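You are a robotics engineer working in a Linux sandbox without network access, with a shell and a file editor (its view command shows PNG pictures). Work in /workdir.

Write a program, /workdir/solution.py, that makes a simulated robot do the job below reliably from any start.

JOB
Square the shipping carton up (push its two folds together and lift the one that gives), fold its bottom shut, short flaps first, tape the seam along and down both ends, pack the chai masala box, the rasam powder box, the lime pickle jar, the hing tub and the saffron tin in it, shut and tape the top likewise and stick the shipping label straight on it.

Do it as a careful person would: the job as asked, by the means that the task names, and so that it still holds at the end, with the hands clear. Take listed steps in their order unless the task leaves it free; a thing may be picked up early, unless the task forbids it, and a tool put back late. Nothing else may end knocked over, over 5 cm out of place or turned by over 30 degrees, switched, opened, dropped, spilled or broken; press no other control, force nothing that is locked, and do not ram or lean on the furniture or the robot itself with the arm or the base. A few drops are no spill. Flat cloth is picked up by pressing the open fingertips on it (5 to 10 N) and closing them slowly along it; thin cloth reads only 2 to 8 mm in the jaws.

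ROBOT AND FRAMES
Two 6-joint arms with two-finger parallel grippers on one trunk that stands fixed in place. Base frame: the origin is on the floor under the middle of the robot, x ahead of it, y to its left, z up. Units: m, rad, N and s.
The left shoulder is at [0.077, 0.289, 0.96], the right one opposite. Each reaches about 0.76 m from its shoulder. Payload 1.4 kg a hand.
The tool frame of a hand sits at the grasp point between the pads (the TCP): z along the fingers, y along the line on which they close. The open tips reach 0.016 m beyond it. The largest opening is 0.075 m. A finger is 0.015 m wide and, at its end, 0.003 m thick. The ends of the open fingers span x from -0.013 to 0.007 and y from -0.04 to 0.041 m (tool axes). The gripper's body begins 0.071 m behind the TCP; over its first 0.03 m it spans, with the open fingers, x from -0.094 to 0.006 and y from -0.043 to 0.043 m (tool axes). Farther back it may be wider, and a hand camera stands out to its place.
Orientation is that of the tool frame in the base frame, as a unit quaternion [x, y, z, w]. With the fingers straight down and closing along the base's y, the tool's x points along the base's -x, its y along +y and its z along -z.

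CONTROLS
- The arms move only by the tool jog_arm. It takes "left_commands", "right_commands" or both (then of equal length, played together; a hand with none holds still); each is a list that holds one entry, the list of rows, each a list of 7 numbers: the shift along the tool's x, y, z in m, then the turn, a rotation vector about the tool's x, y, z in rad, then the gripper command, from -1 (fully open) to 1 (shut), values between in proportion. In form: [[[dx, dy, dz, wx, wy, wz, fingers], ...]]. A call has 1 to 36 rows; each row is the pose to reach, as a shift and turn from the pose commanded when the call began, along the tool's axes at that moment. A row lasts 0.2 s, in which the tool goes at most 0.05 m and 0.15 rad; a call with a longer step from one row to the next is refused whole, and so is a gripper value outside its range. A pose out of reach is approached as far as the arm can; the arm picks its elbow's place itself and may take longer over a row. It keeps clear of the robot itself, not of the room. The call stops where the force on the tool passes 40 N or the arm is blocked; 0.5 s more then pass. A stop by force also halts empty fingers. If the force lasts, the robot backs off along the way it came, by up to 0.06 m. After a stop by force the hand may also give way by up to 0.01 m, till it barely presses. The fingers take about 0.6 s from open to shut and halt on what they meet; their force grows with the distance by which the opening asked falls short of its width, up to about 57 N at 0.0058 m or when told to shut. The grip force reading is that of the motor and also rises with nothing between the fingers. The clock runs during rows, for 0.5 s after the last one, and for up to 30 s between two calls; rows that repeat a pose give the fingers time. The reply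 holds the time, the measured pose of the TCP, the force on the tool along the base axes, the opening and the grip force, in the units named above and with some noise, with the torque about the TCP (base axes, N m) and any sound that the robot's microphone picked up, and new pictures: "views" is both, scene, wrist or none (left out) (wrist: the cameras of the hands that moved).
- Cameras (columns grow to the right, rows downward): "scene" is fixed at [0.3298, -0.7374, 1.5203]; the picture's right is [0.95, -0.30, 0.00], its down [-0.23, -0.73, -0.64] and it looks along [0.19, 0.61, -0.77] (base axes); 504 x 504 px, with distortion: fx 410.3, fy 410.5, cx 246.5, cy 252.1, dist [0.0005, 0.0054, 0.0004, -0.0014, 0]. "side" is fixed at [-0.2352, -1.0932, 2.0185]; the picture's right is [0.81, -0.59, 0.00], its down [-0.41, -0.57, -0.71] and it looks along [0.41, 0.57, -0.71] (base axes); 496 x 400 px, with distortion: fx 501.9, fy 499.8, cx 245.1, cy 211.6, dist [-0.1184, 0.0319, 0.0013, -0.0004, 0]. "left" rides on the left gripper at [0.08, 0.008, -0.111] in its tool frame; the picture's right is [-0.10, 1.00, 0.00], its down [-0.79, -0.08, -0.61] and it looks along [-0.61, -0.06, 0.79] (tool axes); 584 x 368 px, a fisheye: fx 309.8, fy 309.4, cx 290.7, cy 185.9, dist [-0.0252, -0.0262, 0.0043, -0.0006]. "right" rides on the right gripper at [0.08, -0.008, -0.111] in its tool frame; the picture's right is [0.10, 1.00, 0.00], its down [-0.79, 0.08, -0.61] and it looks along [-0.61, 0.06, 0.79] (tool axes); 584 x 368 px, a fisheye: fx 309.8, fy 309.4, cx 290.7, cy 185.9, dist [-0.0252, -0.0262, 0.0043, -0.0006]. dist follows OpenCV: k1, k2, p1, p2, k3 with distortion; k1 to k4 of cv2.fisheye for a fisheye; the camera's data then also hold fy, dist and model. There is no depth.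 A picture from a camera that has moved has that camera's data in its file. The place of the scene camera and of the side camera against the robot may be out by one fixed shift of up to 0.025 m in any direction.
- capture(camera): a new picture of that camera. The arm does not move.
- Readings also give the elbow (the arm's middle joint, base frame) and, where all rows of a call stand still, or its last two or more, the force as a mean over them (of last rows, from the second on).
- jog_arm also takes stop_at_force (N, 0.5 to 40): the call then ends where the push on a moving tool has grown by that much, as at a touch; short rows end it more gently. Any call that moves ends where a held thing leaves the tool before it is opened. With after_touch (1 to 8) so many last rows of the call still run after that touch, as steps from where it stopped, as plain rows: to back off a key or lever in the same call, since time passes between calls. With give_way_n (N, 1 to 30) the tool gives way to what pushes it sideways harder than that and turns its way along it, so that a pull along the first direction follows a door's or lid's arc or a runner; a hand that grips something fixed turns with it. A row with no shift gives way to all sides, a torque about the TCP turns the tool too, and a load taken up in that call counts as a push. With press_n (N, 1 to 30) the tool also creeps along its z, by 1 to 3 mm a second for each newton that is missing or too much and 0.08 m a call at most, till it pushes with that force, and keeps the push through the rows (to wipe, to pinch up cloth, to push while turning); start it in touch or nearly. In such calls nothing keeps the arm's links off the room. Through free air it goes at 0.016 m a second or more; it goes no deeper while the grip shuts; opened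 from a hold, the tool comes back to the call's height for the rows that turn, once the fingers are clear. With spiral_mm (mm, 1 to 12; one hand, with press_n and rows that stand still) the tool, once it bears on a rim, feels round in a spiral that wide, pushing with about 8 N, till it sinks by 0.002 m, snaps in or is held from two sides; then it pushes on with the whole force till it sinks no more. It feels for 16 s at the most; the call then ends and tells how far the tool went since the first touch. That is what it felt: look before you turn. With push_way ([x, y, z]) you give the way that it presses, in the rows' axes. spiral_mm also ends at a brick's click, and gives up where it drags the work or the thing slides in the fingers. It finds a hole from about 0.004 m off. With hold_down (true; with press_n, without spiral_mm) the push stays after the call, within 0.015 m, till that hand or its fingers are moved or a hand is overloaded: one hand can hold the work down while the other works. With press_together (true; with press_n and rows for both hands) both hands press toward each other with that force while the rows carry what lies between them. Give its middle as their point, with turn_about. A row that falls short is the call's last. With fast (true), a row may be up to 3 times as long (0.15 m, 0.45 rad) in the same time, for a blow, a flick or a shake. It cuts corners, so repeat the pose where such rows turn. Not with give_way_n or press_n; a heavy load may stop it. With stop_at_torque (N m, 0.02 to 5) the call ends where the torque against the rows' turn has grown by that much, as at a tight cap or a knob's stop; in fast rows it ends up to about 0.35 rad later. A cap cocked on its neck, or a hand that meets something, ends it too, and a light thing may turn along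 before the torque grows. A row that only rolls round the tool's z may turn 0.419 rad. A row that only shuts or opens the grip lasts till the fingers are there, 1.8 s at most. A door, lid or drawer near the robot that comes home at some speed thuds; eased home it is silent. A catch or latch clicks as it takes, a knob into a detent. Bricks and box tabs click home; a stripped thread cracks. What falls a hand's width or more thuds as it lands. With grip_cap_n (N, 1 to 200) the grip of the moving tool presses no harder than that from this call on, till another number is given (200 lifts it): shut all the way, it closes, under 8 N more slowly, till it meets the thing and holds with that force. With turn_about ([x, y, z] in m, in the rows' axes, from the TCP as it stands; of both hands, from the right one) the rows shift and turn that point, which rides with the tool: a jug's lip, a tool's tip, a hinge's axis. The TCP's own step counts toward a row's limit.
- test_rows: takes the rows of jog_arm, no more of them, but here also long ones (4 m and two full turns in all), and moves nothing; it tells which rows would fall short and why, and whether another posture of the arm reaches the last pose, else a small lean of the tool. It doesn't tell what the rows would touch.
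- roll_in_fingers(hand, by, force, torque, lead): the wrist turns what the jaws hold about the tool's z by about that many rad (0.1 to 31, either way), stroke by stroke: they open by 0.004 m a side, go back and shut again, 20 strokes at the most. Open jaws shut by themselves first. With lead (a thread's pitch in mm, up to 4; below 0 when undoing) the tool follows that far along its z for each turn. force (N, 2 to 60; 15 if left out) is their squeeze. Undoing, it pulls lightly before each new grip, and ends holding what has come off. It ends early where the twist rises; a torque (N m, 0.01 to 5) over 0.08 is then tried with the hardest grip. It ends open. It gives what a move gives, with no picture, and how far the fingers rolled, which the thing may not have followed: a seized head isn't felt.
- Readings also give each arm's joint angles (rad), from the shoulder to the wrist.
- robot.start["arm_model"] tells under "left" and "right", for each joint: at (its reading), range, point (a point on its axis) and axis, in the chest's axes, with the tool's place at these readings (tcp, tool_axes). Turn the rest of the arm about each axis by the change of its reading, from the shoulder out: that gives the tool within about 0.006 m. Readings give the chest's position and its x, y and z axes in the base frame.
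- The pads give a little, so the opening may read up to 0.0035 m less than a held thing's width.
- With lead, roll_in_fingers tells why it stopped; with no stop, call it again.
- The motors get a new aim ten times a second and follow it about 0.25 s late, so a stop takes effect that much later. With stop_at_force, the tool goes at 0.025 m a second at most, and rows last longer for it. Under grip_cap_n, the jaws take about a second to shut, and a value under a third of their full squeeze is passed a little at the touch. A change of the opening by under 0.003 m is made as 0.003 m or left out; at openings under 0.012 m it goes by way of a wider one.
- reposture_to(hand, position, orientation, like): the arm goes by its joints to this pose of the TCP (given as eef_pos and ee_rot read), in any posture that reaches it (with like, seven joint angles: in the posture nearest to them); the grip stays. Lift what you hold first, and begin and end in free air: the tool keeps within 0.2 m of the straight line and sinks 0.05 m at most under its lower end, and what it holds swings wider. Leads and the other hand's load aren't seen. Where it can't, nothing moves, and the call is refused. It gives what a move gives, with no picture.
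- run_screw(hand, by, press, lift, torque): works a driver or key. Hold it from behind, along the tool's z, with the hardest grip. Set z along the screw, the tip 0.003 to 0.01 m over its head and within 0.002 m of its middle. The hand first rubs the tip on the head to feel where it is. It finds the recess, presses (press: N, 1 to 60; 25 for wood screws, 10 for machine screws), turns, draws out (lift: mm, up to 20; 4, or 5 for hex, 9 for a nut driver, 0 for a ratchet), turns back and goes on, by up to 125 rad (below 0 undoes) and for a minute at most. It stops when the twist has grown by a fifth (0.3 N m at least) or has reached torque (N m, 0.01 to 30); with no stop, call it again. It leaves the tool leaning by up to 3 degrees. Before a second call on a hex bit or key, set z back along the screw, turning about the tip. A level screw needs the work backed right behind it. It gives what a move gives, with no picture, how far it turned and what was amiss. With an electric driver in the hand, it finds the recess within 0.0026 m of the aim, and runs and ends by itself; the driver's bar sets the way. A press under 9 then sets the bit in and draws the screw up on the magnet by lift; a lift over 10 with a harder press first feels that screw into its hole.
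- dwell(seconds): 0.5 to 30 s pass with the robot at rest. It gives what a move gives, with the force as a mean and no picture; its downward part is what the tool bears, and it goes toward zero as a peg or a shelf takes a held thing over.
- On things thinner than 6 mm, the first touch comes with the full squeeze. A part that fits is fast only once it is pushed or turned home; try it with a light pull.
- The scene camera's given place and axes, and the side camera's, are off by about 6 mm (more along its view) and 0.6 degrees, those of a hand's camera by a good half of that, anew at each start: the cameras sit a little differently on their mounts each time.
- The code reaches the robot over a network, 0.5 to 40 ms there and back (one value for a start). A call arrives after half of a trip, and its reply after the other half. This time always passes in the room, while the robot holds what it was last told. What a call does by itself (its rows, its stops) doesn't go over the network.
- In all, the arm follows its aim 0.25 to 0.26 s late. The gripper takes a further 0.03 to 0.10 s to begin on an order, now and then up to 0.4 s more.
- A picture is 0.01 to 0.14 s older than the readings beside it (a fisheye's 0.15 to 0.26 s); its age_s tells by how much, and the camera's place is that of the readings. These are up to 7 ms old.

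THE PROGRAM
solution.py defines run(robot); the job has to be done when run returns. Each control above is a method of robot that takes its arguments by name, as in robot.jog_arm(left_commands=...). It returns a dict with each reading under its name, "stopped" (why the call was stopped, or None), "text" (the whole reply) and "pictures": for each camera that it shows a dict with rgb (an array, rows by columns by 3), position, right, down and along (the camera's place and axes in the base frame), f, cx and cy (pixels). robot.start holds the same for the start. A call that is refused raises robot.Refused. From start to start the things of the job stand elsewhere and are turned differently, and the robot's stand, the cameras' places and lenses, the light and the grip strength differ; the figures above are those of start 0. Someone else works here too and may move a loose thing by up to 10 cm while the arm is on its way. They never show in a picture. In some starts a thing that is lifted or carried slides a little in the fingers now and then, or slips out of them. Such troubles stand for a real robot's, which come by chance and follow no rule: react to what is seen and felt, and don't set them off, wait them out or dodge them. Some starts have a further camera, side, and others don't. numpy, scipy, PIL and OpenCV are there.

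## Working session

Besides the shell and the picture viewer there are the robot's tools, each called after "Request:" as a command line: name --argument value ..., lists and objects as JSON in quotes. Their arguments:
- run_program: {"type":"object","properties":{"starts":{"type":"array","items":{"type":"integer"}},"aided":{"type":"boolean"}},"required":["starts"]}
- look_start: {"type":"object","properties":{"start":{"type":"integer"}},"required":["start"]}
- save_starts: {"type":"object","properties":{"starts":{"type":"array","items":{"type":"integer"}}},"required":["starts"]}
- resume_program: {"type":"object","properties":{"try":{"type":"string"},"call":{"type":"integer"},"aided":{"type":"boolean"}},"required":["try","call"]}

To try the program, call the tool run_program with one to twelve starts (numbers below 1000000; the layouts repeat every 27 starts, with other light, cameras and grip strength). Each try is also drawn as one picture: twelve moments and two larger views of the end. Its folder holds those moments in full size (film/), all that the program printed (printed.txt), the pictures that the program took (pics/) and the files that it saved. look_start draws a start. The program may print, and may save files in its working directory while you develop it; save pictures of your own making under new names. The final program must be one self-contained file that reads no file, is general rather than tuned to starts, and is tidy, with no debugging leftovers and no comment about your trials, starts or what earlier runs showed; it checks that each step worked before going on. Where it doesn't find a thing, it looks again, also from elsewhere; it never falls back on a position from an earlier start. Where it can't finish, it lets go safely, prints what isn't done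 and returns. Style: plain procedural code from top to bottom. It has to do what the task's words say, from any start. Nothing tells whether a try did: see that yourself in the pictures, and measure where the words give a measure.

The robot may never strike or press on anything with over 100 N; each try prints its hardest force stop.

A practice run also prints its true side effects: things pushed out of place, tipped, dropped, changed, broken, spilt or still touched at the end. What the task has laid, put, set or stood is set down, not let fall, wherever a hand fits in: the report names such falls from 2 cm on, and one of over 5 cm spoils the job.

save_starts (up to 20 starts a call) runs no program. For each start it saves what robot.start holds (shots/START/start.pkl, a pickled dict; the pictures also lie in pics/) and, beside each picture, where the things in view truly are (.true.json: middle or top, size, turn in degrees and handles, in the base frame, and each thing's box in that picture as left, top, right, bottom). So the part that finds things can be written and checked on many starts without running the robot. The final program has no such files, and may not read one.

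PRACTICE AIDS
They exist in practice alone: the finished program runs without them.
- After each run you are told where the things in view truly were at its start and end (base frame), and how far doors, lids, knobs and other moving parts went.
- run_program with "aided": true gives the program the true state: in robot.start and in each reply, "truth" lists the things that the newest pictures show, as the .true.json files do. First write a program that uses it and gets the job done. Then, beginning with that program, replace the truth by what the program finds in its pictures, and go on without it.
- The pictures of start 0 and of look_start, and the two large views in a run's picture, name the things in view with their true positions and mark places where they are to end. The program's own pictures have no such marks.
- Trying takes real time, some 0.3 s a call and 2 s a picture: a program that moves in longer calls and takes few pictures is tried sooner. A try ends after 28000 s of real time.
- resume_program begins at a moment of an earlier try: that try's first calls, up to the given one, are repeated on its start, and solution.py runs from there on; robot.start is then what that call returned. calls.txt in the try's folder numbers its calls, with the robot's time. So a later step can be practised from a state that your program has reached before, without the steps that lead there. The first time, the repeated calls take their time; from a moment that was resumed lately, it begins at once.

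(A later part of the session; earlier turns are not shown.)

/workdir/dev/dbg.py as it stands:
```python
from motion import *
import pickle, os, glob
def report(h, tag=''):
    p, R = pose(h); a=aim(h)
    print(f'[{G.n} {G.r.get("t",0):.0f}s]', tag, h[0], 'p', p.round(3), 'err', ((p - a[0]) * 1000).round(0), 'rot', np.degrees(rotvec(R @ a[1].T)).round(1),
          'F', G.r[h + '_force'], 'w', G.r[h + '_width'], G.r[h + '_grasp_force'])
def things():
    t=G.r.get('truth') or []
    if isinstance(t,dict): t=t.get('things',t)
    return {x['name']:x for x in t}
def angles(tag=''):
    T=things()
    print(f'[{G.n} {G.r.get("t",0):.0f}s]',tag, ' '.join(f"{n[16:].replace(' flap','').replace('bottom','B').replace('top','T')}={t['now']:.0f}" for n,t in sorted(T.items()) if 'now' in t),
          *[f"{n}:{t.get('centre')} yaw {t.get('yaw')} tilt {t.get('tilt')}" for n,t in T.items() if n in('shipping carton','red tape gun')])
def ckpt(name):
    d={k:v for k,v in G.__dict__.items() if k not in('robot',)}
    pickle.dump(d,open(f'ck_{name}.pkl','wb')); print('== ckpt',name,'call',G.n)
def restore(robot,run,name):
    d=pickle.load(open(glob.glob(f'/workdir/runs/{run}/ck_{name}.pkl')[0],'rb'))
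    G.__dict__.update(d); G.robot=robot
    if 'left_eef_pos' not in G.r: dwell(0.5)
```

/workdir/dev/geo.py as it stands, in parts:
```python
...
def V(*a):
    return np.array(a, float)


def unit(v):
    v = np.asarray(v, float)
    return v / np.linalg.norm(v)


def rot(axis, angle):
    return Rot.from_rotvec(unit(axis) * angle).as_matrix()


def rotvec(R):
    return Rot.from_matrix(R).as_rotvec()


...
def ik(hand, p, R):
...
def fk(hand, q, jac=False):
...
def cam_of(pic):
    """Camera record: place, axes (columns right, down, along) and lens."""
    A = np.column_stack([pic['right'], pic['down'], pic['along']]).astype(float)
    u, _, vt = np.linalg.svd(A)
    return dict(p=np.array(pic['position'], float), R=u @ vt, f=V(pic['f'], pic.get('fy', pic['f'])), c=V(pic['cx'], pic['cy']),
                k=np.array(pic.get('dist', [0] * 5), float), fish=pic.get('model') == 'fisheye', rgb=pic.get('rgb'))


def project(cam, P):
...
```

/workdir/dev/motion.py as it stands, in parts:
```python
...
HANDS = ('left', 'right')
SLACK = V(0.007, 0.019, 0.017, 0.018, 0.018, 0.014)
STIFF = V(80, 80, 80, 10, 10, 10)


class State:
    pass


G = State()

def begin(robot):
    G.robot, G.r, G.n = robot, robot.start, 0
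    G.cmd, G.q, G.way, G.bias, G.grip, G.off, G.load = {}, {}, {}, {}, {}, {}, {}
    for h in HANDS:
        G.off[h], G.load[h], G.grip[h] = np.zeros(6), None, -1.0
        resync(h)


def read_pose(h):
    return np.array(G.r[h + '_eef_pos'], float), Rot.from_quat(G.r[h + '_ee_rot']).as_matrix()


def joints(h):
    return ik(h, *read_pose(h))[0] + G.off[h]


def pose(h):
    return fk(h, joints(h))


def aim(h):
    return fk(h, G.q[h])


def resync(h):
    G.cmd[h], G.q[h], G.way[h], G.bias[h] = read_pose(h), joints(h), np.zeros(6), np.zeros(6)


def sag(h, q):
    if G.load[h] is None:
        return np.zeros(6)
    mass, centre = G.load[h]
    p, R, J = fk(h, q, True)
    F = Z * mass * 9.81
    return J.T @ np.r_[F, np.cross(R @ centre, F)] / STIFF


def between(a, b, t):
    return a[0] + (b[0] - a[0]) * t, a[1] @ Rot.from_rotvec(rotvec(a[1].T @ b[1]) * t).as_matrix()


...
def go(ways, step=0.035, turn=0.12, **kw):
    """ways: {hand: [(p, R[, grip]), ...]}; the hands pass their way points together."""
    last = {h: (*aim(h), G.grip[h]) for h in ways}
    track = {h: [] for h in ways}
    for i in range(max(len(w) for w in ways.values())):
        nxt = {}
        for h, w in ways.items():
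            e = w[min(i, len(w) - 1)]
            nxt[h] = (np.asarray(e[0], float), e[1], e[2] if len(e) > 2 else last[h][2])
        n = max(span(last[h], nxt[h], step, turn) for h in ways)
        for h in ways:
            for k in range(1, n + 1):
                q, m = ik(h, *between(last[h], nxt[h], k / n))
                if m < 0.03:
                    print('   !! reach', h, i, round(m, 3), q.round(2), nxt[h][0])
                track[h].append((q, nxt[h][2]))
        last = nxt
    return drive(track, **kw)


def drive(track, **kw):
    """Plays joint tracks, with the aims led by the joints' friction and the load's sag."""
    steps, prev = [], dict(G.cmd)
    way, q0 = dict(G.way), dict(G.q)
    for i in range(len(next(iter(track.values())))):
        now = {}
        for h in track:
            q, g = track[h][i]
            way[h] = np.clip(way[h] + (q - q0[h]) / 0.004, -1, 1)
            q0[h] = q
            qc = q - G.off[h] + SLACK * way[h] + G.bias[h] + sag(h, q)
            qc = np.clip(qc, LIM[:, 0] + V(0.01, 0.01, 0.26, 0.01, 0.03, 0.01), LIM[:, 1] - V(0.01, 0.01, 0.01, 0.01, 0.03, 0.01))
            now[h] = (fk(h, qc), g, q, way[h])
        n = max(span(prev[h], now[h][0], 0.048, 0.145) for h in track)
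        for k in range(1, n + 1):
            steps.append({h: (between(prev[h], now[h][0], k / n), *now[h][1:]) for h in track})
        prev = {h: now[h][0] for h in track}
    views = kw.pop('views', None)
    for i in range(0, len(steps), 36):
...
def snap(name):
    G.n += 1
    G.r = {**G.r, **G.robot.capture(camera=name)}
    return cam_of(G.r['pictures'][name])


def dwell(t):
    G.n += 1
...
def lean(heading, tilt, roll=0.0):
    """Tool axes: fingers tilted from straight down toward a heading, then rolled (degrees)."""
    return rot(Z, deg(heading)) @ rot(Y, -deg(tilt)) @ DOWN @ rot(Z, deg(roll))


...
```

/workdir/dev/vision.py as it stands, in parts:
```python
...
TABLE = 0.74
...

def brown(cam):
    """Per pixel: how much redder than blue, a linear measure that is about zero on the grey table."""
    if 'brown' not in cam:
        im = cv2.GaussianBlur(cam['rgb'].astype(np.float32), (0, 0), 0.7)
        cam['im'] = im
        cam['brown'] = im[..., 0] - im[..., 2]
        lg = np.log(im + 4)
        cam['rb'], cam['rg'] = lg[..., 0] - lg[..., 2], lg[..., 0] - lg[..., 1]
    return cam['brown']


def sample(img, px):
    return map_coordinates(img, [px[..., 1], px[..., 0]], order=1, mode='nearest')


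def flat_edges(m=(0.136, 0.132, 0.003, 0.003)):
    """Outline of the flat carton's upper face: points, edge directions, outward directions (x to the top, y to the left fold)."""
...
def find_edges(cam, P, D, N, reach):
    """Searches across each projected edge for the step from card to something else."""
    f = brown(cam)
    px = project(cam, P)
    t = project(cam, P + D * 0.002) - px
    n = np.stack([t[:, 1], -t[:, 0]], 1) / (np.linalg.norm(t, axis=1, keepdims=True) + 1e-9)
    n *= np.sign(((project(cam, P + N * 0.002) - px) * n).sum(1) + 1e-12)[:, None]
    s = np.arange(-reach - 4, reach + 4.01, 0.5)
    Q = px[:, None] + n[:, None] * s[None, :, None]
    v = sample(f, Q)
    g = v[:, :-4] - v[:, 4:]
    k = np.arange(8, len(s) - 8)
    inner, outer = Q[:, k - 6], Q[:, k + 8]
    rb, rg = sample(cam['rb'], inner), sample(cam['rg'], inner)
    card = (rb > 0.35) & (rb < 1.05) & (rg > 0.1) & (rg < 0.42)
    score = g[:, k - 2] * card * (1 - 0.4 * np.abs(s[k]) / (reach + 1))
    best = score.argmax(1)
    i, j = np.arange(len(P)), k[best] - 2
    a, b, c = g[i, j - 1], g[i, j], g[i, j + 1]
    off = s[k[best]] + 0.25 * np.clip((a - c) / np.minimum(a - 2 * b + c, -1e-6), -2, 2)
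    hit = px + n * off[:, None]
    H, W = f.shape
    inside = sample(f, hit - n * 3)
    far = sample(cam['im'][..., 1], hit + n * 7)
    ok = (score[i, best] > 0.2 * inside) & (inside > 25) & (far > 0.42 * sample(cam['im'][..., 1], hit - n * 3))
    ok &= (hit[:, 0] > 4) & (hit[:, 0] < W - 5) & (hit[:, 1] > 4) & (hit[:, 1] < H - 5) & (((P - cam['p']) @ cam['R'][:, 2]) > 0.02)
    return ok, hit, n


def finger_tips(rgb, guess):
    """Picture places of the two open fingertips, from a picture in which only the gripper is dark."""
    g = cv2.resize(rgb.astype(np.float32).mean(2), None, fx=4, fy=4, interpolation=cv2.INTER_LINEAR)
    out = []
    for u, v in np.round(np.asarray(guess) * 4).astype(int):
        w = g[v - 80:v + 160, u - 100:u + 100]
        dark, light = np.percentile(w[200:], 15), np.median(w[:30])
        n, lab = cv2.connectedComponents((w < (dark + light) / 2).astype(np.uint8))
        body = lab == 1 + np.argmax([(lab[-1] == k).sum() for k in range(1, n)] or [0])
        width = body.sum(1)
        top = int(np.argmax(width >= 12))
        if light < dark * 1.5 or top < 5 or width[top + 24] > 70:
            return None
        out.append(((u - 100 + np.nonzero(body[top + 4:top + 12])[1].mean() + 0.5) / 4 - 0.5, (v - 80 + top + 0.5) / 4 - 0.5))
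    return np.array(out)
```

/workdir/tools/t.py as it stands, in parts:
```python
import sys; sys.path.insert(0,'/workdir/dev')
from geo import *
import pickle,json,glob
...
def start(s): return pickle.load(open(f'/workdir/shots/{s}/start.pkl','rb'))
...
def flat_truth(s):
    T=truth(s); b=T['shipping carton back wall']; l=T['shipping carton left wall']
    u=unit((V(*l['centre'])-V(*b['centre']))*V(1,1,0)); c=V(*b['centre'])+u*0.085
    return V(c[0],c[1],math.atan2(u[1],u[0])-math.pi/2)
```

```bash
cd /workdir && python3 - <<'E'
s=open('dev/geo.py').read()
s=s.replace('''def rot(axis, angle):
    return Rot.from_rotvec(unit(axis) * angle).as_matrix()


def rotvec(R):
    return Rot.from_matrix(R).as_rotvec()
''','''def turned(v):
    return cv2.Rodrigues(np.asarray(v, float))[0]


def rot(axis, angle):
    return turned(unit(axis) * angle)


def rotvec(R):
    return Rot.from_matrix(R).as_rotvec()
''')
open('dev/geo.py','w').write(s)

s=open('dev/motion.py').read()
a=s.index('def begin'); b=s.index('def sag')
s=s[:a]+'''def begin(robot):
    G.robot, G.r, G.n = robot, robot.start, 0
    G.cmd, G.q, G.way, G.bias, G.grip, G.arm, G.load, G.mount, G.fixed, G.cast = ({} for _ in range(10))
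    for h in HANDS:
        G.arm[h], G.load[h], G.grip[h], G.way[h] = ARM_MEAN.copy(), None, -1.0, np.zeros(6)
        cam, (p, R) = cam_of(G.r['pictures'][h]), read_pose(h)
        G.mount[h] = (R.T @ (cam['p'] - p), R.T @ cam['R'])
        resync(h)


def read_pose(h):
    return np.array(G.r[h + '_eef_pos'], float), Rot.from_quat(G.r[h + '_ee_rot']).as_matrix()


def weight(h, q):
    """Rough torques of the arm's own weight on its joints."""
    p, R, J = fk(h, q, True)
    F = -Z * 11.8
    t = J.T @ np.r_[F, np.cross(R @ V(-0.04, 0, -0.12), F)]
    upper, fore = 0.264 * math.sin(q[1]), 0.176 * math.sin(q[1] + q[2] - 0.24)
    return V(0, (t[1] + 19.1 * upper + 12.8 * fore) / 8, (t[2] + 12.8 * fore) / 4, t[3], t[4], 0)


def unseen(h, q, way, arm):
    """What the joints truly stand beyond their readings: offsets, sag and backlash."""
    return arm[:6] + np.r_[0, arm[6:10], 0] * weight(h, q) - BACKLASH * way


def root(h):
    return V(0.06, 0.3 if h == 'left' else -0.3, 0.96)


def place_of(h, q, arm=None):
    arm = G.arm[h] if arm is None else arm
    p, R = fk(h, q)
    B = turned(arm[13:16])
    return root(h) + B @ (p - root(h)) + arm[10:13], B @ R


def solve(h, p, R):
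    B = turned(G.arm[h][13:16])
    return ik(h, root(h) + B.T @ (p - G.arm[h][10:13] - root(h)), B.T @ R)


def joints(h):
    q = ik(h, *read_pose(h))[0]
    return q + unseen(h, q, G.way[h], G.arm[h])


def pose(h):
    return place_of(h, joints(h))


def aim(h):
    return place_of(h, G.q[h])


def resync(h):
    G.cmd[h], G.q[h], G.way[h], G.bias[h] = read_pose(h), joints(h), np.zeros(6), np.zeros(6)


def eye(h, p, R, arm=None):
    """Place and axes of a hand's camera when the tool stands at p, R."""
    arm = G.arm[h] if arm is None else arm
    return p + R @ (G.mount[h][0] + arm[16:19]), R @ turned(arm[19:22]) @ G.mount[h][1]


def view(name):
    """The newest picture of a camera, with its calibrated place."""
    cam = cam_of(G.r['pictures'][name])
    if name in HANDS:
        cam['p'], cam['R'] = eye(name, *pose(name))
        cam['q'], cam['way'] = ik(name, *read_pose(name))[0], G.way[name]
    elif name in G.fixed:
        cam['p'], cam['R'] = G.fixed[name]
    cam['name'] = name
    return cam


'''+s[b:]
s=s.replace("STIFF = V(80, 80, 80, 10, 10, 10)\n","""STIFF = V(80, 80, 80, 10, 10, 10)
BACKLASH = V(0.003, 0.0015, 0.0005, 0.0015, 0.003, 0.004)
# One arm's unknowns: joint offsets (6), sag (4), shift and turn of its root (6), shift and turn of its camera (6).
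ARM_MEAN = np.r_[np.zeros(6), 0.008, 0.0, 0.012, 0.012, np.zeros(12)]
ARM_SPREAD = np.r_[0.012, 0.015, 0.02, 0.04, 0.04, 0.03, 0.008, 0.015, 0.01, 0.01, [0.008] * 3, [0.01] * 3, [0.003] * 3, [0.007] * 3]
""")
s=s.replace("q, m = ik(h, *between(","q, m = solve(h, *between(")
s=s.replace("qc = q - G.off[h] + SLACK","qc = q - unseen(h, q, way[h], G.arm[h]) + SLACK")
s=s.replace("    return cam_of(G.r['pictures'][name])\n\n\ndef dwell","    return view(name)\n\n\ndef dwell")
s=s.replace("a[1] @ Rot.from_rotvec(rotvec(a[1].T @ b[1]) * t).as_matrix()","a[1] @ turned(rotvec(a[1].T @ b[1]) * t)")
s+='''

def swing(goals, grip=None, rate=0.11, hold=0, **kw):
    """Goes by the joints to {hand: (p, R)}."""
    end = {h: solve(h, *g[:2])[0] for h, g in goals.items()}
    n = 1 + int(max(np.abs(end[h] - G.q[h]).max() for h in end) / rate)
    return drive({h: [(G.q[h] + (end[h] - G.q[h]) * min(1, i / n), G.grip[h] if grip is None else grip) for i in range(1, n + hold + 1)] for h in end}, **kw)
'''
open('dev/motion.py','w').write(s)

s=open('dev/vision.py').read()
s=s.replace('from geo import *','from motion import *')
a=s.index('def brown'); b=s.index('def sample')
s=s[:a]+'''def learn_cast(cam):
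    """The camera's colour cast, taken from the grey table top."""
    P = np.array([[x, y, TABLE] for x in np.arange(0.34, 0.8, 0.01) for y in np.arange(-0.7, 0.36, 0.01)])
    px = project(cam, P)
    im = cv2.GaussianBlur(cam['rgb'].astype(np.float32), (0, 0), 1.5)
    px = px[in_view(cam, px, 5)].astype(int)
    c = np.log(im[px[:, 1], px[:, 0]] + 4)
    d = np.stack([c[:, 0] - c[:, 1], c[:, 2] - c[:, 1]], 1)[(c[:, 1] > math.log(80)) & (c[:, 1] < math.log(195))]
    d = d[(d[:, 0] - d[:, 1] < 0.33) & (np.abs(d) < 0.25).all(1)]
    m = np.median(d, 0)
    m = np.median(d[np.abs(d - m).max(1) < 0.05], 0)
    G.cast[cam['name']] = np.exp(-V(m[0], 0, m[1])).astype(np.float32)


def in_view(cam, px, border):
    H, W = cam['rgb'].shape[:2]
    return (px[..., 0] > border) & (px[..., 0] < W - 1 - border) & (px[..., 1] > border) & (px[..., 1] < H - 1 - border)


def brown(cam):
    """Adds white-balanced colour maps to a view; returns red minus blue, which is about zero on the table."""
    if 'brown' not in cam:
        im = cv2.GaussianBlur(cam['rgb'].astype(np.float32), (0, 0), 0.7) * G.cast[cam['name']]
        lg = np.log(im + 4)
        cam.update(im=im, brown=im[..., 0] - im[..., 2], rb=lg[..., 0] - lg[..., 2], rg=lg[..., 0] - lg[..., 1])
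    return cam['brown']


def is_card(rb, rg):
    return (rb > 0.32) & (rb < 0.9) & (rg > 0.09) & (rg < 0.36) & (rg < 0.62 * rb)


'''+s[b:]
s=s.replace("card = (rb > 0.35) & (rb < 1.05) & (rg > 0.1) & (rg < 0.42)","card = is_card(rb, rg)")
s=s.replace("""    H, W = f.shape
    inside""","    inside").replace("(hit[:, 0] > 4) & (hit[:, 0] < W - 5) & (hit[:, 1] > 4) & (hit[:, 1] < H - 5)","in_view(cam, hit, 4)").replace("(inside > 25)","(inside > 18)")
s=s[:s.index('def finger_tips')]
s+='''def ground(x0, x1, y0, y1, z, cell):
    xs, ys = np.arange(x0, x1, cell), np.arange(y0, y1, cell)
    return np.stack([*np.meshgrid(xs, ys, indexing='ij'), np.full((len(xs), len(ys)), z)], -1)


def find_flat(cams):
    """Place (x, y, turn) of the flat carton from whole pictures, or None."""
    P = ground(0.1, 0.95, -0.7, 0.3, TABLE + 0.012, 0.005)
    vote = np.zeros(P.shape[:2], np.float32)
    for cam in cams:
        brown(cam)
        px = project(cam, P)
        rb, rg, g = sample(cam['rb'], px), sample(cam['rg'], px), sample(cam['im'][..., 1], px)
        vote += in_view(cam, px, 2) * (g > 60) * (is_card(rb, rg) * 1.0 - (np.abs(rb) < 0.15) * (g < 200))
    k = np.arange(-56, 57) * 0.005
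    a, b = np.meshgrid(k, k, indexing='ij')
    best = (0, None)
    for t in np.radians(np.arange(-90, 90, 2)):
        u, v = np.abs(a * math.cos(t) + b * math.sin(t)), np.abs(b * math.cos(t) - a * math.sin(t))
        inner, outer = (u < 0.134) & (v < 0.204), (u < 0.164) & (v < 0.234)
        score = cv2.filter2D(vote, -1, (inner * 2.0 - outer).astype(np.float32) / outer.sum(), borderType=cv2.BORDER_CONSTANT)
        i = np.unravel_index(score.argmax(), score.shape)
        if score[i] > best[0]:
            best = (score[i], V(*P[i][:2], t))
    return best[1] if best[0] > 0.35 * len(cams) else None


def slot_side(cam, flat):
    """Positive if the dark slots between the flaps lie on the side where the model has them."""
    def dark(y):
        P = np.array([[[s * u, y + d, 0.012] for d in np.arange(-0.014, 0.0141, 0.001)] for s in (-1, 1) for u in np.linspace(0.062, 0.122, 7)])
        px = project(cam, V(*flat[:2], TABLE) + P @ rot(Z, flat[2]).T)
        g, ok = sample(cam['im'][..., 1], px), is_card(sample(cam['rb'], px), sample(cam['rg'], px)) & in_view(cam, px, 2)
        return ((1 - g.min(1) / np.median(g, 1)) * (ok[:, 0] & ok[:, -1])).sum()
    return dark(0.035) - dark(-0.035)


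def nudged(cam, x):
    return dict(cam, p=cam['p'] + x[:3], R=turned(x[3:6]) @ cam['R'])


def sight_flat(cam, flat, reaches=(36, 28, 18, 10, 5, 3)):
    """The camera's place in the flat carton's frame, with the root of its information matrix, or None."""
    brown(cam)
    P, D, N = flat_edges()
    A = rot(Z, flat[2])
    cam, x = dict(cam, p=A.T @ (cam['p'] - V(*flat[:2], TABLE)), R=A.T @ cam['R']), np.zeros(6)
    for reach in reaches:
        ok, hit, n = find_edges(nudged(cam, x), P, D, N, reach)
        if ok.sum() < 25:
            return None
        fit = least_squares(lambda x: np.r_[((project(nudged(cam, x), P[ok]) - hit[ok]) * n[ok]).sum(1), x * reach / V(.2, .2, .2, 1, 1, 1)],
                            x, loss='cauchy', f_scale=max(0.4, reach / 8), max_nfev=12)
        x = fit.x
    good = np.abs(fit.fun[:-6]) < 1.0
    if good.sum() < 40 or good.mean() < 0.75:
        return None
    cam = nudged(cam, x)
    keep = np.nonzero(ok)[0][good]
    J = np.stack([((project(nudged(cam, e * 1e-5), P[keep]) - project(cam, P[keep])) * n[keep]).sum(1) / 1e-5 for e in np.eye(6)], 1)
    cov = np.linalg.inv(J.T @ J + np.eye(6)) * 1.5 ** 2 + np.diag(V(.0008, .0008, .0008, .002, .002, .002) ** 2)
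    return cam['p'], cam['R'], np.linalg.cholesky(np.linalg.inv(cov)).T


def finger_tip(cams):
    """Picture place of the shut fingertips; only the gripper is dark in all of a hand's pictures."""
    g = np.percentile([c['rgb'][110:200, 250:335].astype(np.float32).mean(2) for c in cams], 70, axis=0)
    g = cv2.resize(g, None, fx=4, fy=4, interpolation=cv2.INTER_LINEAR)
    body = g < (np.median(g[300:, 140:200]) + np.median(g[:60])) / 2
    n, lab = cv2.connectedComponents(body.astype(np.uint8))
    body = lab == np.bincount(lab[-1][lab[-1] > 0]).argmax()
    top = int(np.argmax(body.sum(1) >= 16))
    return V(250 + (np.nonzero(body[top + 6:top + 18])[1].mean() + 0.5) / 4 - 0.5, 110 + top / 4 - 0.5)


def adjust(shots, tips, flat):
    """Fits both arms' unknowns and the carton's place to the hand cameras' sightings of the flat carton."""
    def misfit(x):
        A, c = rot(Z, x[46]), V(x[44], x[45], TABLE)
        out = []
        for i, h in enumerate(HANDS):
            arm = x[22 * i:22 * i + 22]
            sag_of = np.r_[0, arm[6:10], 0]
            for s in shots:
                if s['name'] == h and s['seen']:
                    p, R = eye(h, *place_of(h, s['q'] + arm[:6] + sag_of * s['weight'] - BACKLASH * s['way'], arm), arm)
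                    out.append(s['seen'][2] @ np.r_[A.T @ (p - c) - s['seen'][0], cv2.Rodrigues(A.T @ R @ s['seen'][1].T)[0].ravel()])
            p, R = eye(h, np.zeros(3), np.eye(3), arm)
            out.append((project(dict(tips[h][0], p=p, R=R), V(0.0055, 0, 0.016)) - tips[h][1]) / 1.0)
            out.append((arm - ARM_MEAN) / ARM_SPREAD)
            out.append((place_of(h, usual[h] + arm[:6] + sag_of * load[h], arm)[0] - fk(h, usual[h])[0]) / 0.005)
        return np.concatenate(out)
    usual = {h: ik(h, root(h) * V(1, 0.5, 0) + V(0.36, 0, 0.85), lean(0, 15))[0] for h in HANDS}
    load = {h: weight(h, usual[h]) for h in HANDS}
    for s in shots:
        s['weight'] = weight(s['name'], s['q'])
    fit = least_squares(misfit, np.r_[G.arm['left'], G.arm['right'], flat], loss='soft_l1', f_scale=2.0, x_scale=np.r_[ARM_SPREAD, ARM_SPREAD, .01, .01, .02], max_nfev=10)
    G.arm = {'left': fit.x[:22], 'right': fit.x[22:44]}
    for s in shots:
        s['p'], s['R'] = eye(s['name'], *place_of(s['name'], s['q'] + unseen(s['name'], s['q'], s['way'], G.arm[s['name']])))
    return fit.x[44:], math.sqrt((fit.fun ** 2).mean())
'''
open('dev/vision.py','w').write(s)
E
sed -i 's/from motion import \*/from vision import */' dev/dbg.py
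cd tools && cat > test_flat.py <<'E'
from t import *
from vision import *
import time
class Rb: pass
for s in range(27):
    rb=Rb(); rb.start=start(s); begin(rb); t0=time.time()
    cams={n:view(n) for n in rb.start['pictures']}
    for c in cams.values(): learn_cast(c)
    f=find_flat([cams['scene']]); tr=flat_truth(s)
    side=slot_side(cams['scene'],f)
    if side<0: f[2]+=math.pi
    o=''
    for n in cams:
        r=sight_flat(cams[n],f); o+=f' {n}:'+('ok' if r else '--')
    print(s,((f-tr)[:2]*1e3).round(0),round((math.degrees(f[2]-tr[2])+180)%360-180),'side %.1f'%side,o,G.cast['scene'].round(2),'%.1fs'%(time.time()-t0))
E
python3 test_flat.py
```

```text
0 [ -8. -25.] 0 side 6.4  scene:ok right:ok left:ok side:ok [0.97 1.   1.04] 0.4s
1 [12.  0.] 0 side 8.6  scene:ok right:ok left:ok side:ok [0.98 1.   1.04] 0.5s
2 [-10.  -1.] 0 side 7.4  scene:ok right:ok left:ok side:ok [0.93 1.   1.04] 0.4s
3 [ 5. 18.] 1 side 6.1  scene:ok right:ok left:ok side:ok [0.97 1.   0.98] 0.4s
4 [14.  8.] -1 side 8.1  scene:ok right:ok left:ok side:ok [0.98 1.   0.99] 0.4s
5 [ 2. 10.] 2 side 9.1  scene:ok right:ok left:ok side:ok [0.92 1.   1.11] 0.4s
6 [6. 6.] -1 side 7.3  scene:ok right:ok left:ok side:ok [0.97 1.   0.98] 0.4s
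7 [19. 13.] 0 side 6.3  scene:ok right:ok left:ok side:ok [1.02 1.   1.03] 0.4s
8 [-16.   4.] -1 side 8.4  scene:ok right:ok left:ok side:ok [1.   1.   1.02] 0.4s
9 [ 8. 37.] -1 side 7.1  scene:ok right:ok left:ok side:ok [0.97 1.   1.  ] 0.4s
10 [-10.  14.] 0 side 6.5  scene:ok right:ok left:ok side:ok [1.01 1.   1.05] 0.4s
11 [-10.  18.] -1 side 6.8  scene:ok right:ok left:ok side:ok [1.   1.   1.06] 0.4s
12 [17.  7.] 1 side 9.0  scene:ok right:ok left:ok side:ok [0.95 1.   1.07] 0.4s
13 [-6.  7.] 0 side -6.7  scene:ok right:ok left:ok side:ok [0.96 1.   1.03] 0.4s
14 [-2.  3.] -1 side 6.7  scene:ok right:ok left:ok side:ok [0.93 1.   1.07] 0.4s
15 [ 5. 11.] 2 side 7.0  scene:ok right:ok left:ok side:ok [0.97 1.   0.98] 0.4s
16 [10. 15.] 2 side 7.0  scene:ok right:ok left:ok side:ok [1.02 1.   0.98] 0.4s
17 [11. 13.] 1 side 6.6  scene:ok right:ok left:ok side:ok [0.91 1.   1.05] 0.4s
18 [ 7. 20.] 2 side 8.2  scene:ok right:ok left:ok side:ok [0.95 1.   1.03] 0.4s
19 [12. -8.] -1 side 7.1  scene:ok right:ok left:ok side:ok [1. 1. 1.] 0.4s
20 [15.  2.] 1 side 6.7  scene:ok right:ok left:ok side:ok [1.03 1.   0.98] 0.4s
21 [-3. -9.] -2 side 7.8  scene:ok right:ok left:ok side:ok [1.03 1.   1.  ] 0.4s
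22 [ -5. -16.] 0 side 8.8  scene:ok right:ok left:ok side:ok [1.   1.   1.01] 0.4s
23 [ 4. -5.] 0 side 7.2  scene:ok right:ok left:ok side:ok [0.99 1.   1.02] 0.4s
24 [16. -2.] -1 side 8.0  scene:ok right:ok left:ok side:ok [1.   1.   1.01] 0.4s
25 [ 8. 16.] -1 side 6.9  scene:ok right:ok left:ok side:ok [0.96 1.   0.99] 0.4s
26 [-1.  9.] 0 side 8.0  scene:ok right:ok left:ok side:ok [0.97 1.   1.01] 0.4s
```

```bash
cd /workdir; ls; cat dev/geo.py
```

```text
cmd
dev
exp1.py
pics
runs
shots
solution.py
start0
tools
v
import math
import numpy as np
import cv2
from scipy.spatial.transform import Rotation as Rot

np.set_printoptions(precision=4, suppress=True, linewidth=160)
X, Y, Z = np.eye(3)
deg = math.radians


def V(*a):
    return np.array(a, float)


def unit(v):
    v = np.asarray(v, float)
    return v / np.linalg.norm(v)


def turned(v):
    return cv2.Rodrigues(np.asarray(v, float))[0]


def rot(axis, angle):
    return turned(unit(axis) * angle)


def rotvec(R):
    return Rot.from_matrix(R).as_rotvec()


def frame(z, y=None, x=None):
    z = unit(z)
    if y is None:
        y = np.cross(z, x)
    y = unit(y - z * (z @ y))
    return np.column_stack([np.cross(y, z), y, z])


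DOWN = frame(-Z, Y)
LIM = np.array([[-2.583, 3.019], [-1.535, 2.059], [0.035, 3.054], [-1.535, 1.535], [0.035, 3.106], [-2.059, 2.059]])


def ik(hand, p, R):
    s = 1.0 if hand == 'right' else -1.0
    w = p + R @ V(-0.044, 0, -0.1663) - V(0.06, -0.3 * s, 0.96)
    a = math.atan2(w[1], w[0])
    L = rot(Z, -a) @ R
    yaw = math.asin(max(-1, min(1, L[1, 2])))
    pitch = math.atan2(-L[2, 2], L[0, 2])
    if pitch < -math.pi / 2:
        pitch += 2 * math.pi
    M = (rot(Y, pitch) @ rot(Z, yaw)).T @ L
    roll = math.atan2(M[2, 1], M[1, 1])
    r = math.hypot(w[0], w[1]) - 0.02 - 0.074 * math.cos(pitch)
    h = w[2] + 0.074 * math.sin(pitch)
    l1, l2, d = 0.264, 0.25224, math.hypot(r, h)
    c = (d * d - l1 * l1 - l2 * l2) / (2 * l1 * l2)
    e = math.acos(max(-1, min(1, c)))
    q2 = math.atan2(r, h) - math.atan2(l2 * math.sin(e), l1 + l2 * math.cos(e))
    q3 = e + 0.24017
    q4 = pitch - q2 - (q3 - math.pi / 2)
    q = V(s * a, q2, q3, q4, math.pi / 2 - s * yaw, s * roll)
    margin = min((q - LIM[:, 0]).min(), (LIM[:, 1] - q).min(), e if c < 1 else (l1 + l2 - d) * 10)
    return q, margin


def fk(hand, q, jac=False):
    s = 1.0 if hand == 'right' else -1.0
    p, R = V(0.06, -0.3 * s, 0.96), np.eye(3)
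    pts, axes = [], []
    for off, ax, a in ((V(0, 0, 0), s * Z, q[0]), (V(0.02, 0, 0), Y, q[1]), (V(0, 0, 0.264), Y, q[2] - math.pi / 2),
                       (V(0.245, 0, 0.06), Y, q[3]), (V(0.074, 0, 0), -s * Z, q[4] - math.pi / 2), (V(0, 0, 0), s * X, q[5])):
        p = p + R @ off
        pts.append(p)
        axes.append(R @ ax)
        R = R @ rot(ax, a)
    p, R = p + R @ V(0.1663, 0, -0.044), R @ np.column_stack([-Z, Y, X])
    if jac:
        return p, R, np.array([[*np.cross(a, p - o), *a] for o, a in zip(pts, axes)]).T
    return p, R




def cam_of(pic):
    """Camera record: place, axes (columns right, down, along) and lens."""
    A = np.column_stack([pic['right'], pic['down'], pic['along']]).astype(float)
    u, _, vt = np.linalg.svd(A)
    return dict(p=np.array(pic['position'], float), R=u @ vt, f=V(pic['f'], pic.get('fy', pic['f'])), c=V(pic['cx'], pic['cy']),
                k=np.array(pic.get('dist', [0] * 5), float), fish=pic.get('model') == 'fisheye', rgb=pic.get('rgb'))


def project(cam, P):
    Q = (np.asarray(P, float) - cam['p']) @ cam['R']
    k = cam['k']
    if cam['fish']:
        r = np.hypot(Q[..., 0], Q[..., 1]) + 1e-12
        t = np.arctan2(r, Q[..., 2])
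        u = np.minimum(t, 1.45) ** 2
        xy = Q[..., :2] * (t * (1 + u * (k[0] + u * (k[1] + u * (k[2] + u * k[3])))) / r)[..., None]
    else:
        w = np.maximum(Q[..., 2], 1e-3)
        x, y = Q[..., 0] / w, Q[..., 1] / w
        u = np.minimum(x * x + y * y, 1.5)
        g = 1 + u * (k[0] + u * (k[1] + u * k[4]))
        xy = np.stack([x * g + 2 * k[2] * x * y + k[3] * (u + 2 * x * x), y * g + k[2] * (u + 2 * y * y) + 2 * k[3] * x * y], -1)
    return xy * cam['f'] + cam['c']


def rays(cam, px):
    xy = (np.asarray(px, float) - cam['c']) / cam['f']
    k = cam['k']
    if cam['fish']:
        r = np.hypot(xy[..., 0], xy[..., 1]) + 1e-12
        t = r.copy()
        for _ in range(8):
            u = np.minimum(t, 1.45) ** 2
            t = r / (1 + u * (k[0] + u * (k[1] + u * (k[2] + u * k[3]))))
        d = np.concatenate([xy * (np.sin(t) / r)[..., None], np.cos(t)[..., None]], -1)
    else:
        x, y = xy[..., 0], xy[..., 1]
        for _ in range(8):
            u = x * x + y * y
            g = 1 + u * (k[0] + u * (k[1] + u * k[4]))
            x, y = (xy[..., 0] - 2 * k[2] * x * y - k[3] * (u + 2 * x * x)) / g, (xy[..., 1] - k[2] * (u + 2 * y * y) - 2 * k[3] * x * y) / g
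        d = np.stack([x, y, np.ones_like(x)], -1)
        d /= np.linalg.norm(d, axis=-1, keepdims=True)
    return d @ cam['R'].T


def on_plane(cam, px, z):
    d = rays(cam, px)
    return cam['p'] + d * ((z - cam['p'][2]) / d[..., 2])[..., None]
```

```bash
cd /workdir; cat dev/motion.py
```

```text
from geo import *

HANDS = ('left', 'right')
SLACK = V(0.007, 0.019, 0.017, 0.018, 0.018, 0.014)
STIFF = V(80, 80, 80, 10, 10, 10)
BACKLASH = V(0.003, 0.0015, 0.0005, 0.0015, 0.003, 0.004)
# One arm's unknowns: joint offsets (6), sag (4), shift and turn of its root (6), shift and turn of its camera (6).
ARM_MEAN = np.r_[np.zeros(6), 0.008, 0.0, 0.012, 0.012, np.zeros(12)]
ARM_SPREAD = np.r_[0.012, 0.015, 0.02, 0.04, 0.04, 0.03, 0.008, 0.015, 0.01, 0.01, [0.008] * 3, [0.01] * 3, [0.003] * 3, [0.007] * 3]


class State:
    pass


G = State()


def begin(robot):
    G.robot, G.r, G.n = robot, robot.start, 0
    G.cmd, G.q, G.way, G.bias, G.grip, G.arm, G.load, G.mount, G.fixed, G.cast = ({} for _ in range(10))
    for h in HANDS:
        G.arm[h], G.load[h], G.grip[h], G.way[h] = ARM_MEAN.copy(), None, -1.0, np.zeros(6)
        cam, (p, R) = cam_of(G.r['pictures'][h]), read_pose(h)
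        G.mount[h] = (R.T @ (cam['p'] - p), R.T @ cam['R'])
        resync(h)


def read_pose(h):
    return np.array(G.r[h + '_eef_pos'], float), Rot.from_quat(G.r[h + '_ee_rot']).as_matrix()


def weight(h, q):
    """Rough torques of the arm's own weight on its joints."""
    p, R, J = fk(h, q, True)
    F = -Z * 11.8
    t = J.T @ np.r_[F, np.cross(R @ V(-0.04, 0, -0.12), F)]
    upper, fore = 0.264 * math.sin(q[1]), 0.176 * math.sin(q[1] + q[2] - 0.24)
    return V(0, (t[1] + 19.1 * upper + 12.8 * fore) / 8, (t[2] + 12.8 * fore) / 4, t[3], t[4], 0)


def unseen(h, q, way, arm):
    """What the joints truly stand beyond their readings: offsets, sag and backlash."""
    return arm[:6] + np.r_[0, arm[6:10], 0] * weight(h, q) - BACKLASH * way


def root(h):
    return V(0.06, 0.3 if h == 'left' else -0.3, 0.96)


def place_of(h, q, arm=None):
    arm = G.arm[h] if arm is None else arm
    p, R = fk(h, q)
    B = turned(arm[13:16])
    return root(h) + B @ (p - root(h)) + arm[10:13], B @ R


def solve(h, p, R):
    B = turned(G.arm[h][13:16])
    return ik(h, root(h) + B.T @ (p - G.arm[h][10:13] - root(h)), B.T @ R)


def joints(h):
    q = ik(h, *read_pose(h))[0]
    return q + unseen(h, q, G.way[h], G.arm[h])


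def pose(h):
    return place_of(h, joints(h))


def aim(h):
    return place_of(h, G.q[h])


def resync(h):
    G.cmd[h], G.q[h], G.way[h], G.bias[h] = read_pose(h), joints(h), np.zeros(6), np.zeros(6)


def eye(h, p, R, arm=None):
    """Place and axes of a hand's camera when the tool stands at p, R."""
    arm = G.arm[h] if arm is None else arm
    return p + R @ (G.mount[h][0] + arm[16:19]), R @ turned(arm[19:22]) @ G.mount[h][1]


def view(name):
    """The newest picture of a camera, with its calibrated place."""
    cam = cam_of(G.r['pictures'][name])
    if name in HANDS:
        cam['p'], cam['R'] = eye(name, *pose(name))
        cam['q'], cam['way'] = ik(name, *read_pose(name))[0], G.way[name]
    elif name in G.fixed:
        cam['p'], cam['R'] = G.fixed[name]
    cam['name'] = name
    return cam


def sag(h, q):
    if G.load[h] is None:
        return np.zeros(6)
    mass, centre = G.load[h]
    p, R, J = fk(h, q, True)
    F = Z * mass * 9.81
    return J.T @ np.r_[F, np.cross(R @ centre, F)] / STIFF


def between(a, b, t):
    return a[0] + (b[0] - a[0]) * t, a[1] @ turned(rotvec(a[1].T @ b[1]) * t)


def span(a, b, step, turn):
    return max(1, math.ceil(np.linalg.norm(b[0] - a[0]) / step - 1e-6), math.ceil(np.linalg.norm(rotvec(a[1].T @ b[1])) / turn - 1e-6))


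def go(ways, step=0.035, turn=0.12, **kw):
    """ways: {hand: [(p, R[, grip]), ...]}; the hands pass their way points together."""
    last = {h: (*aim(h), G.grip[h]) for h in ways}
    track = {h: [] for h in ways}
    for i in range(max(len(w) for w in ways.values())):
        nxt = {}
        for h, w in ways.items():
            e = w[min(i, len(w) - 1)]
            nxt[h] = (np.asarray(e[0], float), e[1], e[2] if len(e) > 2 else last[h][2])
        n = max(span(last[h], nxt[h], step, turn) for h in ways)
        for h in ways:
            for k in range(1, n + 1):
                q, m = solve(h, *between(last[h], nxt[h], k / n))
                if m < 0.03:
                    print('   !! reach', h, i, round(m, 3), q.round(2), nxt[h][0])
                track[h].append((q, nxt[h][2]))
        last = nxt
    return drive(track, **kw)


def drive(track, **kw):
    """Plays joint tracks, with the aims led by the joints' friction and the load's sag."""
    steps, prev = [], dict(G.cmd)
    way, q0 = dict(G.way), dict(G.q)
    for i in range(len(next(iter(track.values())))):
        now = {}
        for h in track:
            q, g = track[h][i]
            way[h] = np.clip(way[h] + (q - q0[h]) / 0.004, -1, 1)
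            q0[h] = q
            qc = q - unseen(h, q, way[h], G.arm[h]) + SLACK * way[h] + G.bias[h] + sag(h, q)
            qc = np.clip(qc, LIM[:, 0] + V(0.01, 0.01, 0.26, 0.01, 0.03, 0.01), LIM[:, 1] - V(0.01, 0.01, 0.01, 0.01, 0.03, 0.01))
            now[h] = (fk(h, qc), g, q, way[h])
        n = max(span(prev[h], now[h][0], 0.048, 0.145) for h in track)
        for k in range(1, n + 1):
            steps.append({h: (between(prev[h], now[h][0], k / n), *now[h][1:]) for h in track})
        prev = {h: now[h][0] for h in track}
    views = kw.pop('views', None)
    for i in range(0, len(steps), 36):
        part, args = steps[i:i + 36], {}
        for h in track:
            p0, R0 = G.cmd[h]
            args[h + '_commands'] = [[[*map(float, R0.T @ (s[h][0][0] - p0)), *map(float, rotvec(R0.T @ s[h][0][1])), float(s[h][1])] for s in part]]
        if views and i + 36 >= len(steps):
            args['views'] = views
        G.r = G.robot.jog_arm(**args, **kw)
        G.n += 1
        for h in track:
            G.cmd[h], G.grip[h], G.q[h], G.way[h] = part[-1][h]
        if G.r['stopped'] or 'out of reach' in G.r['text']:
            print('   stopped:', G.r['stopped'], [l for l in G.r['text'].split('\n') if 'out of reach' in l])
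            if G.r['stopped']:
                for h in track:
                    resync(h)
                break
        known = ('t:', 'left_', 'right_', 'chest', 'left joints', 'right joints')
        extra = [l for l in G.r['text'].split('\n') if not l.startswith(known)]
        if extra:
            print('   note', G.n, extra)
    return G.r


def settle(*hands, tries=2, tol=0.002):
    """Nudges the joints until the readings agree with the aims."""
    for _ in range(tries):
        track = {}
        for h in hands:
            e = G.q[h] - joints(h)
            a, b = aim(h), pose(h)
            if np.linalg.norm(a[0] - b[0]) < tol and np.abs(e).max() < 0.012:
                continue
            big = np.abs(e) > V(0.0015, 0.0015, 0.002, 0.003, 0.004, 0.008)
            same = big & (np.sign(e) == np.sign(G.way[h]))
            G.bias[h] = G.bias[h] + np.where(same, e, 0.5 * e * big)
            G.way[h] = np.where(big & ~same, np.sign(e), G.way[h])
            track[h] = [(G.q[h], G.grip[h])] * 2
        if not track:
            break
        drive(track)


def move(h, p=None, R=None, g=None, **kw):
    a = aim(h)
    return go({h: [(a[0] if p is None else p, a[1] if R is None else R, G.grip[h] if g is None else g)]}, **kw)


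def shift(h, d, **kw):
    return move(h, aim(h)[0] + np.asarray(d, float), **kw)


def fingers(h, g, **kw):
    return drive({h: [(G.q[h], g)] * 2}, **kw)


def snap(name):
    G.n += 1
    G.r = {**G.r, **G.robot.capture(camera=name)}
    return view(name)


def dwell(t):
    G.n += 1
    G.r = G.robot.dwell(seconds=t)


def lean(heading, tilt, roll=0.0):
    """Tool axes: fingers tilted from straight down toward a heading, then rolled (degrees)."""
    return rot(Z, deg(heading)) @ rot(Y, -deg(tilt)) @ DOWN @ rot(Z, deg(roll))


def heading(h, p):
    return math.degrees(math.atan2(p[1] - (0.3 if h == 'left' else -0.3), p[0] - 0.06))


def tip(p, R, *g):
    return (np.asarray(p, float) - R[:, 2] * 0.016, R, *g)


def swing(goals, grip=None, rate=0.11, hold=0, **kw):
    """Goes by the joints to {hand: (p, R)}."""
    end = {h: solve(h, *g[:2])[0] for h, g in goals.items()}
    n = 1 + int(max(np.abs(end[h] - G.q[h]).max() for h in end) / rate)
    return drive({h: [(G.q[h] + (end[h] - G.q[h]) * min(1, i / n), G.grip[h] if grip is None else grip) for i in range(1, n + hold + 1)] for h in end}, **kw)
```

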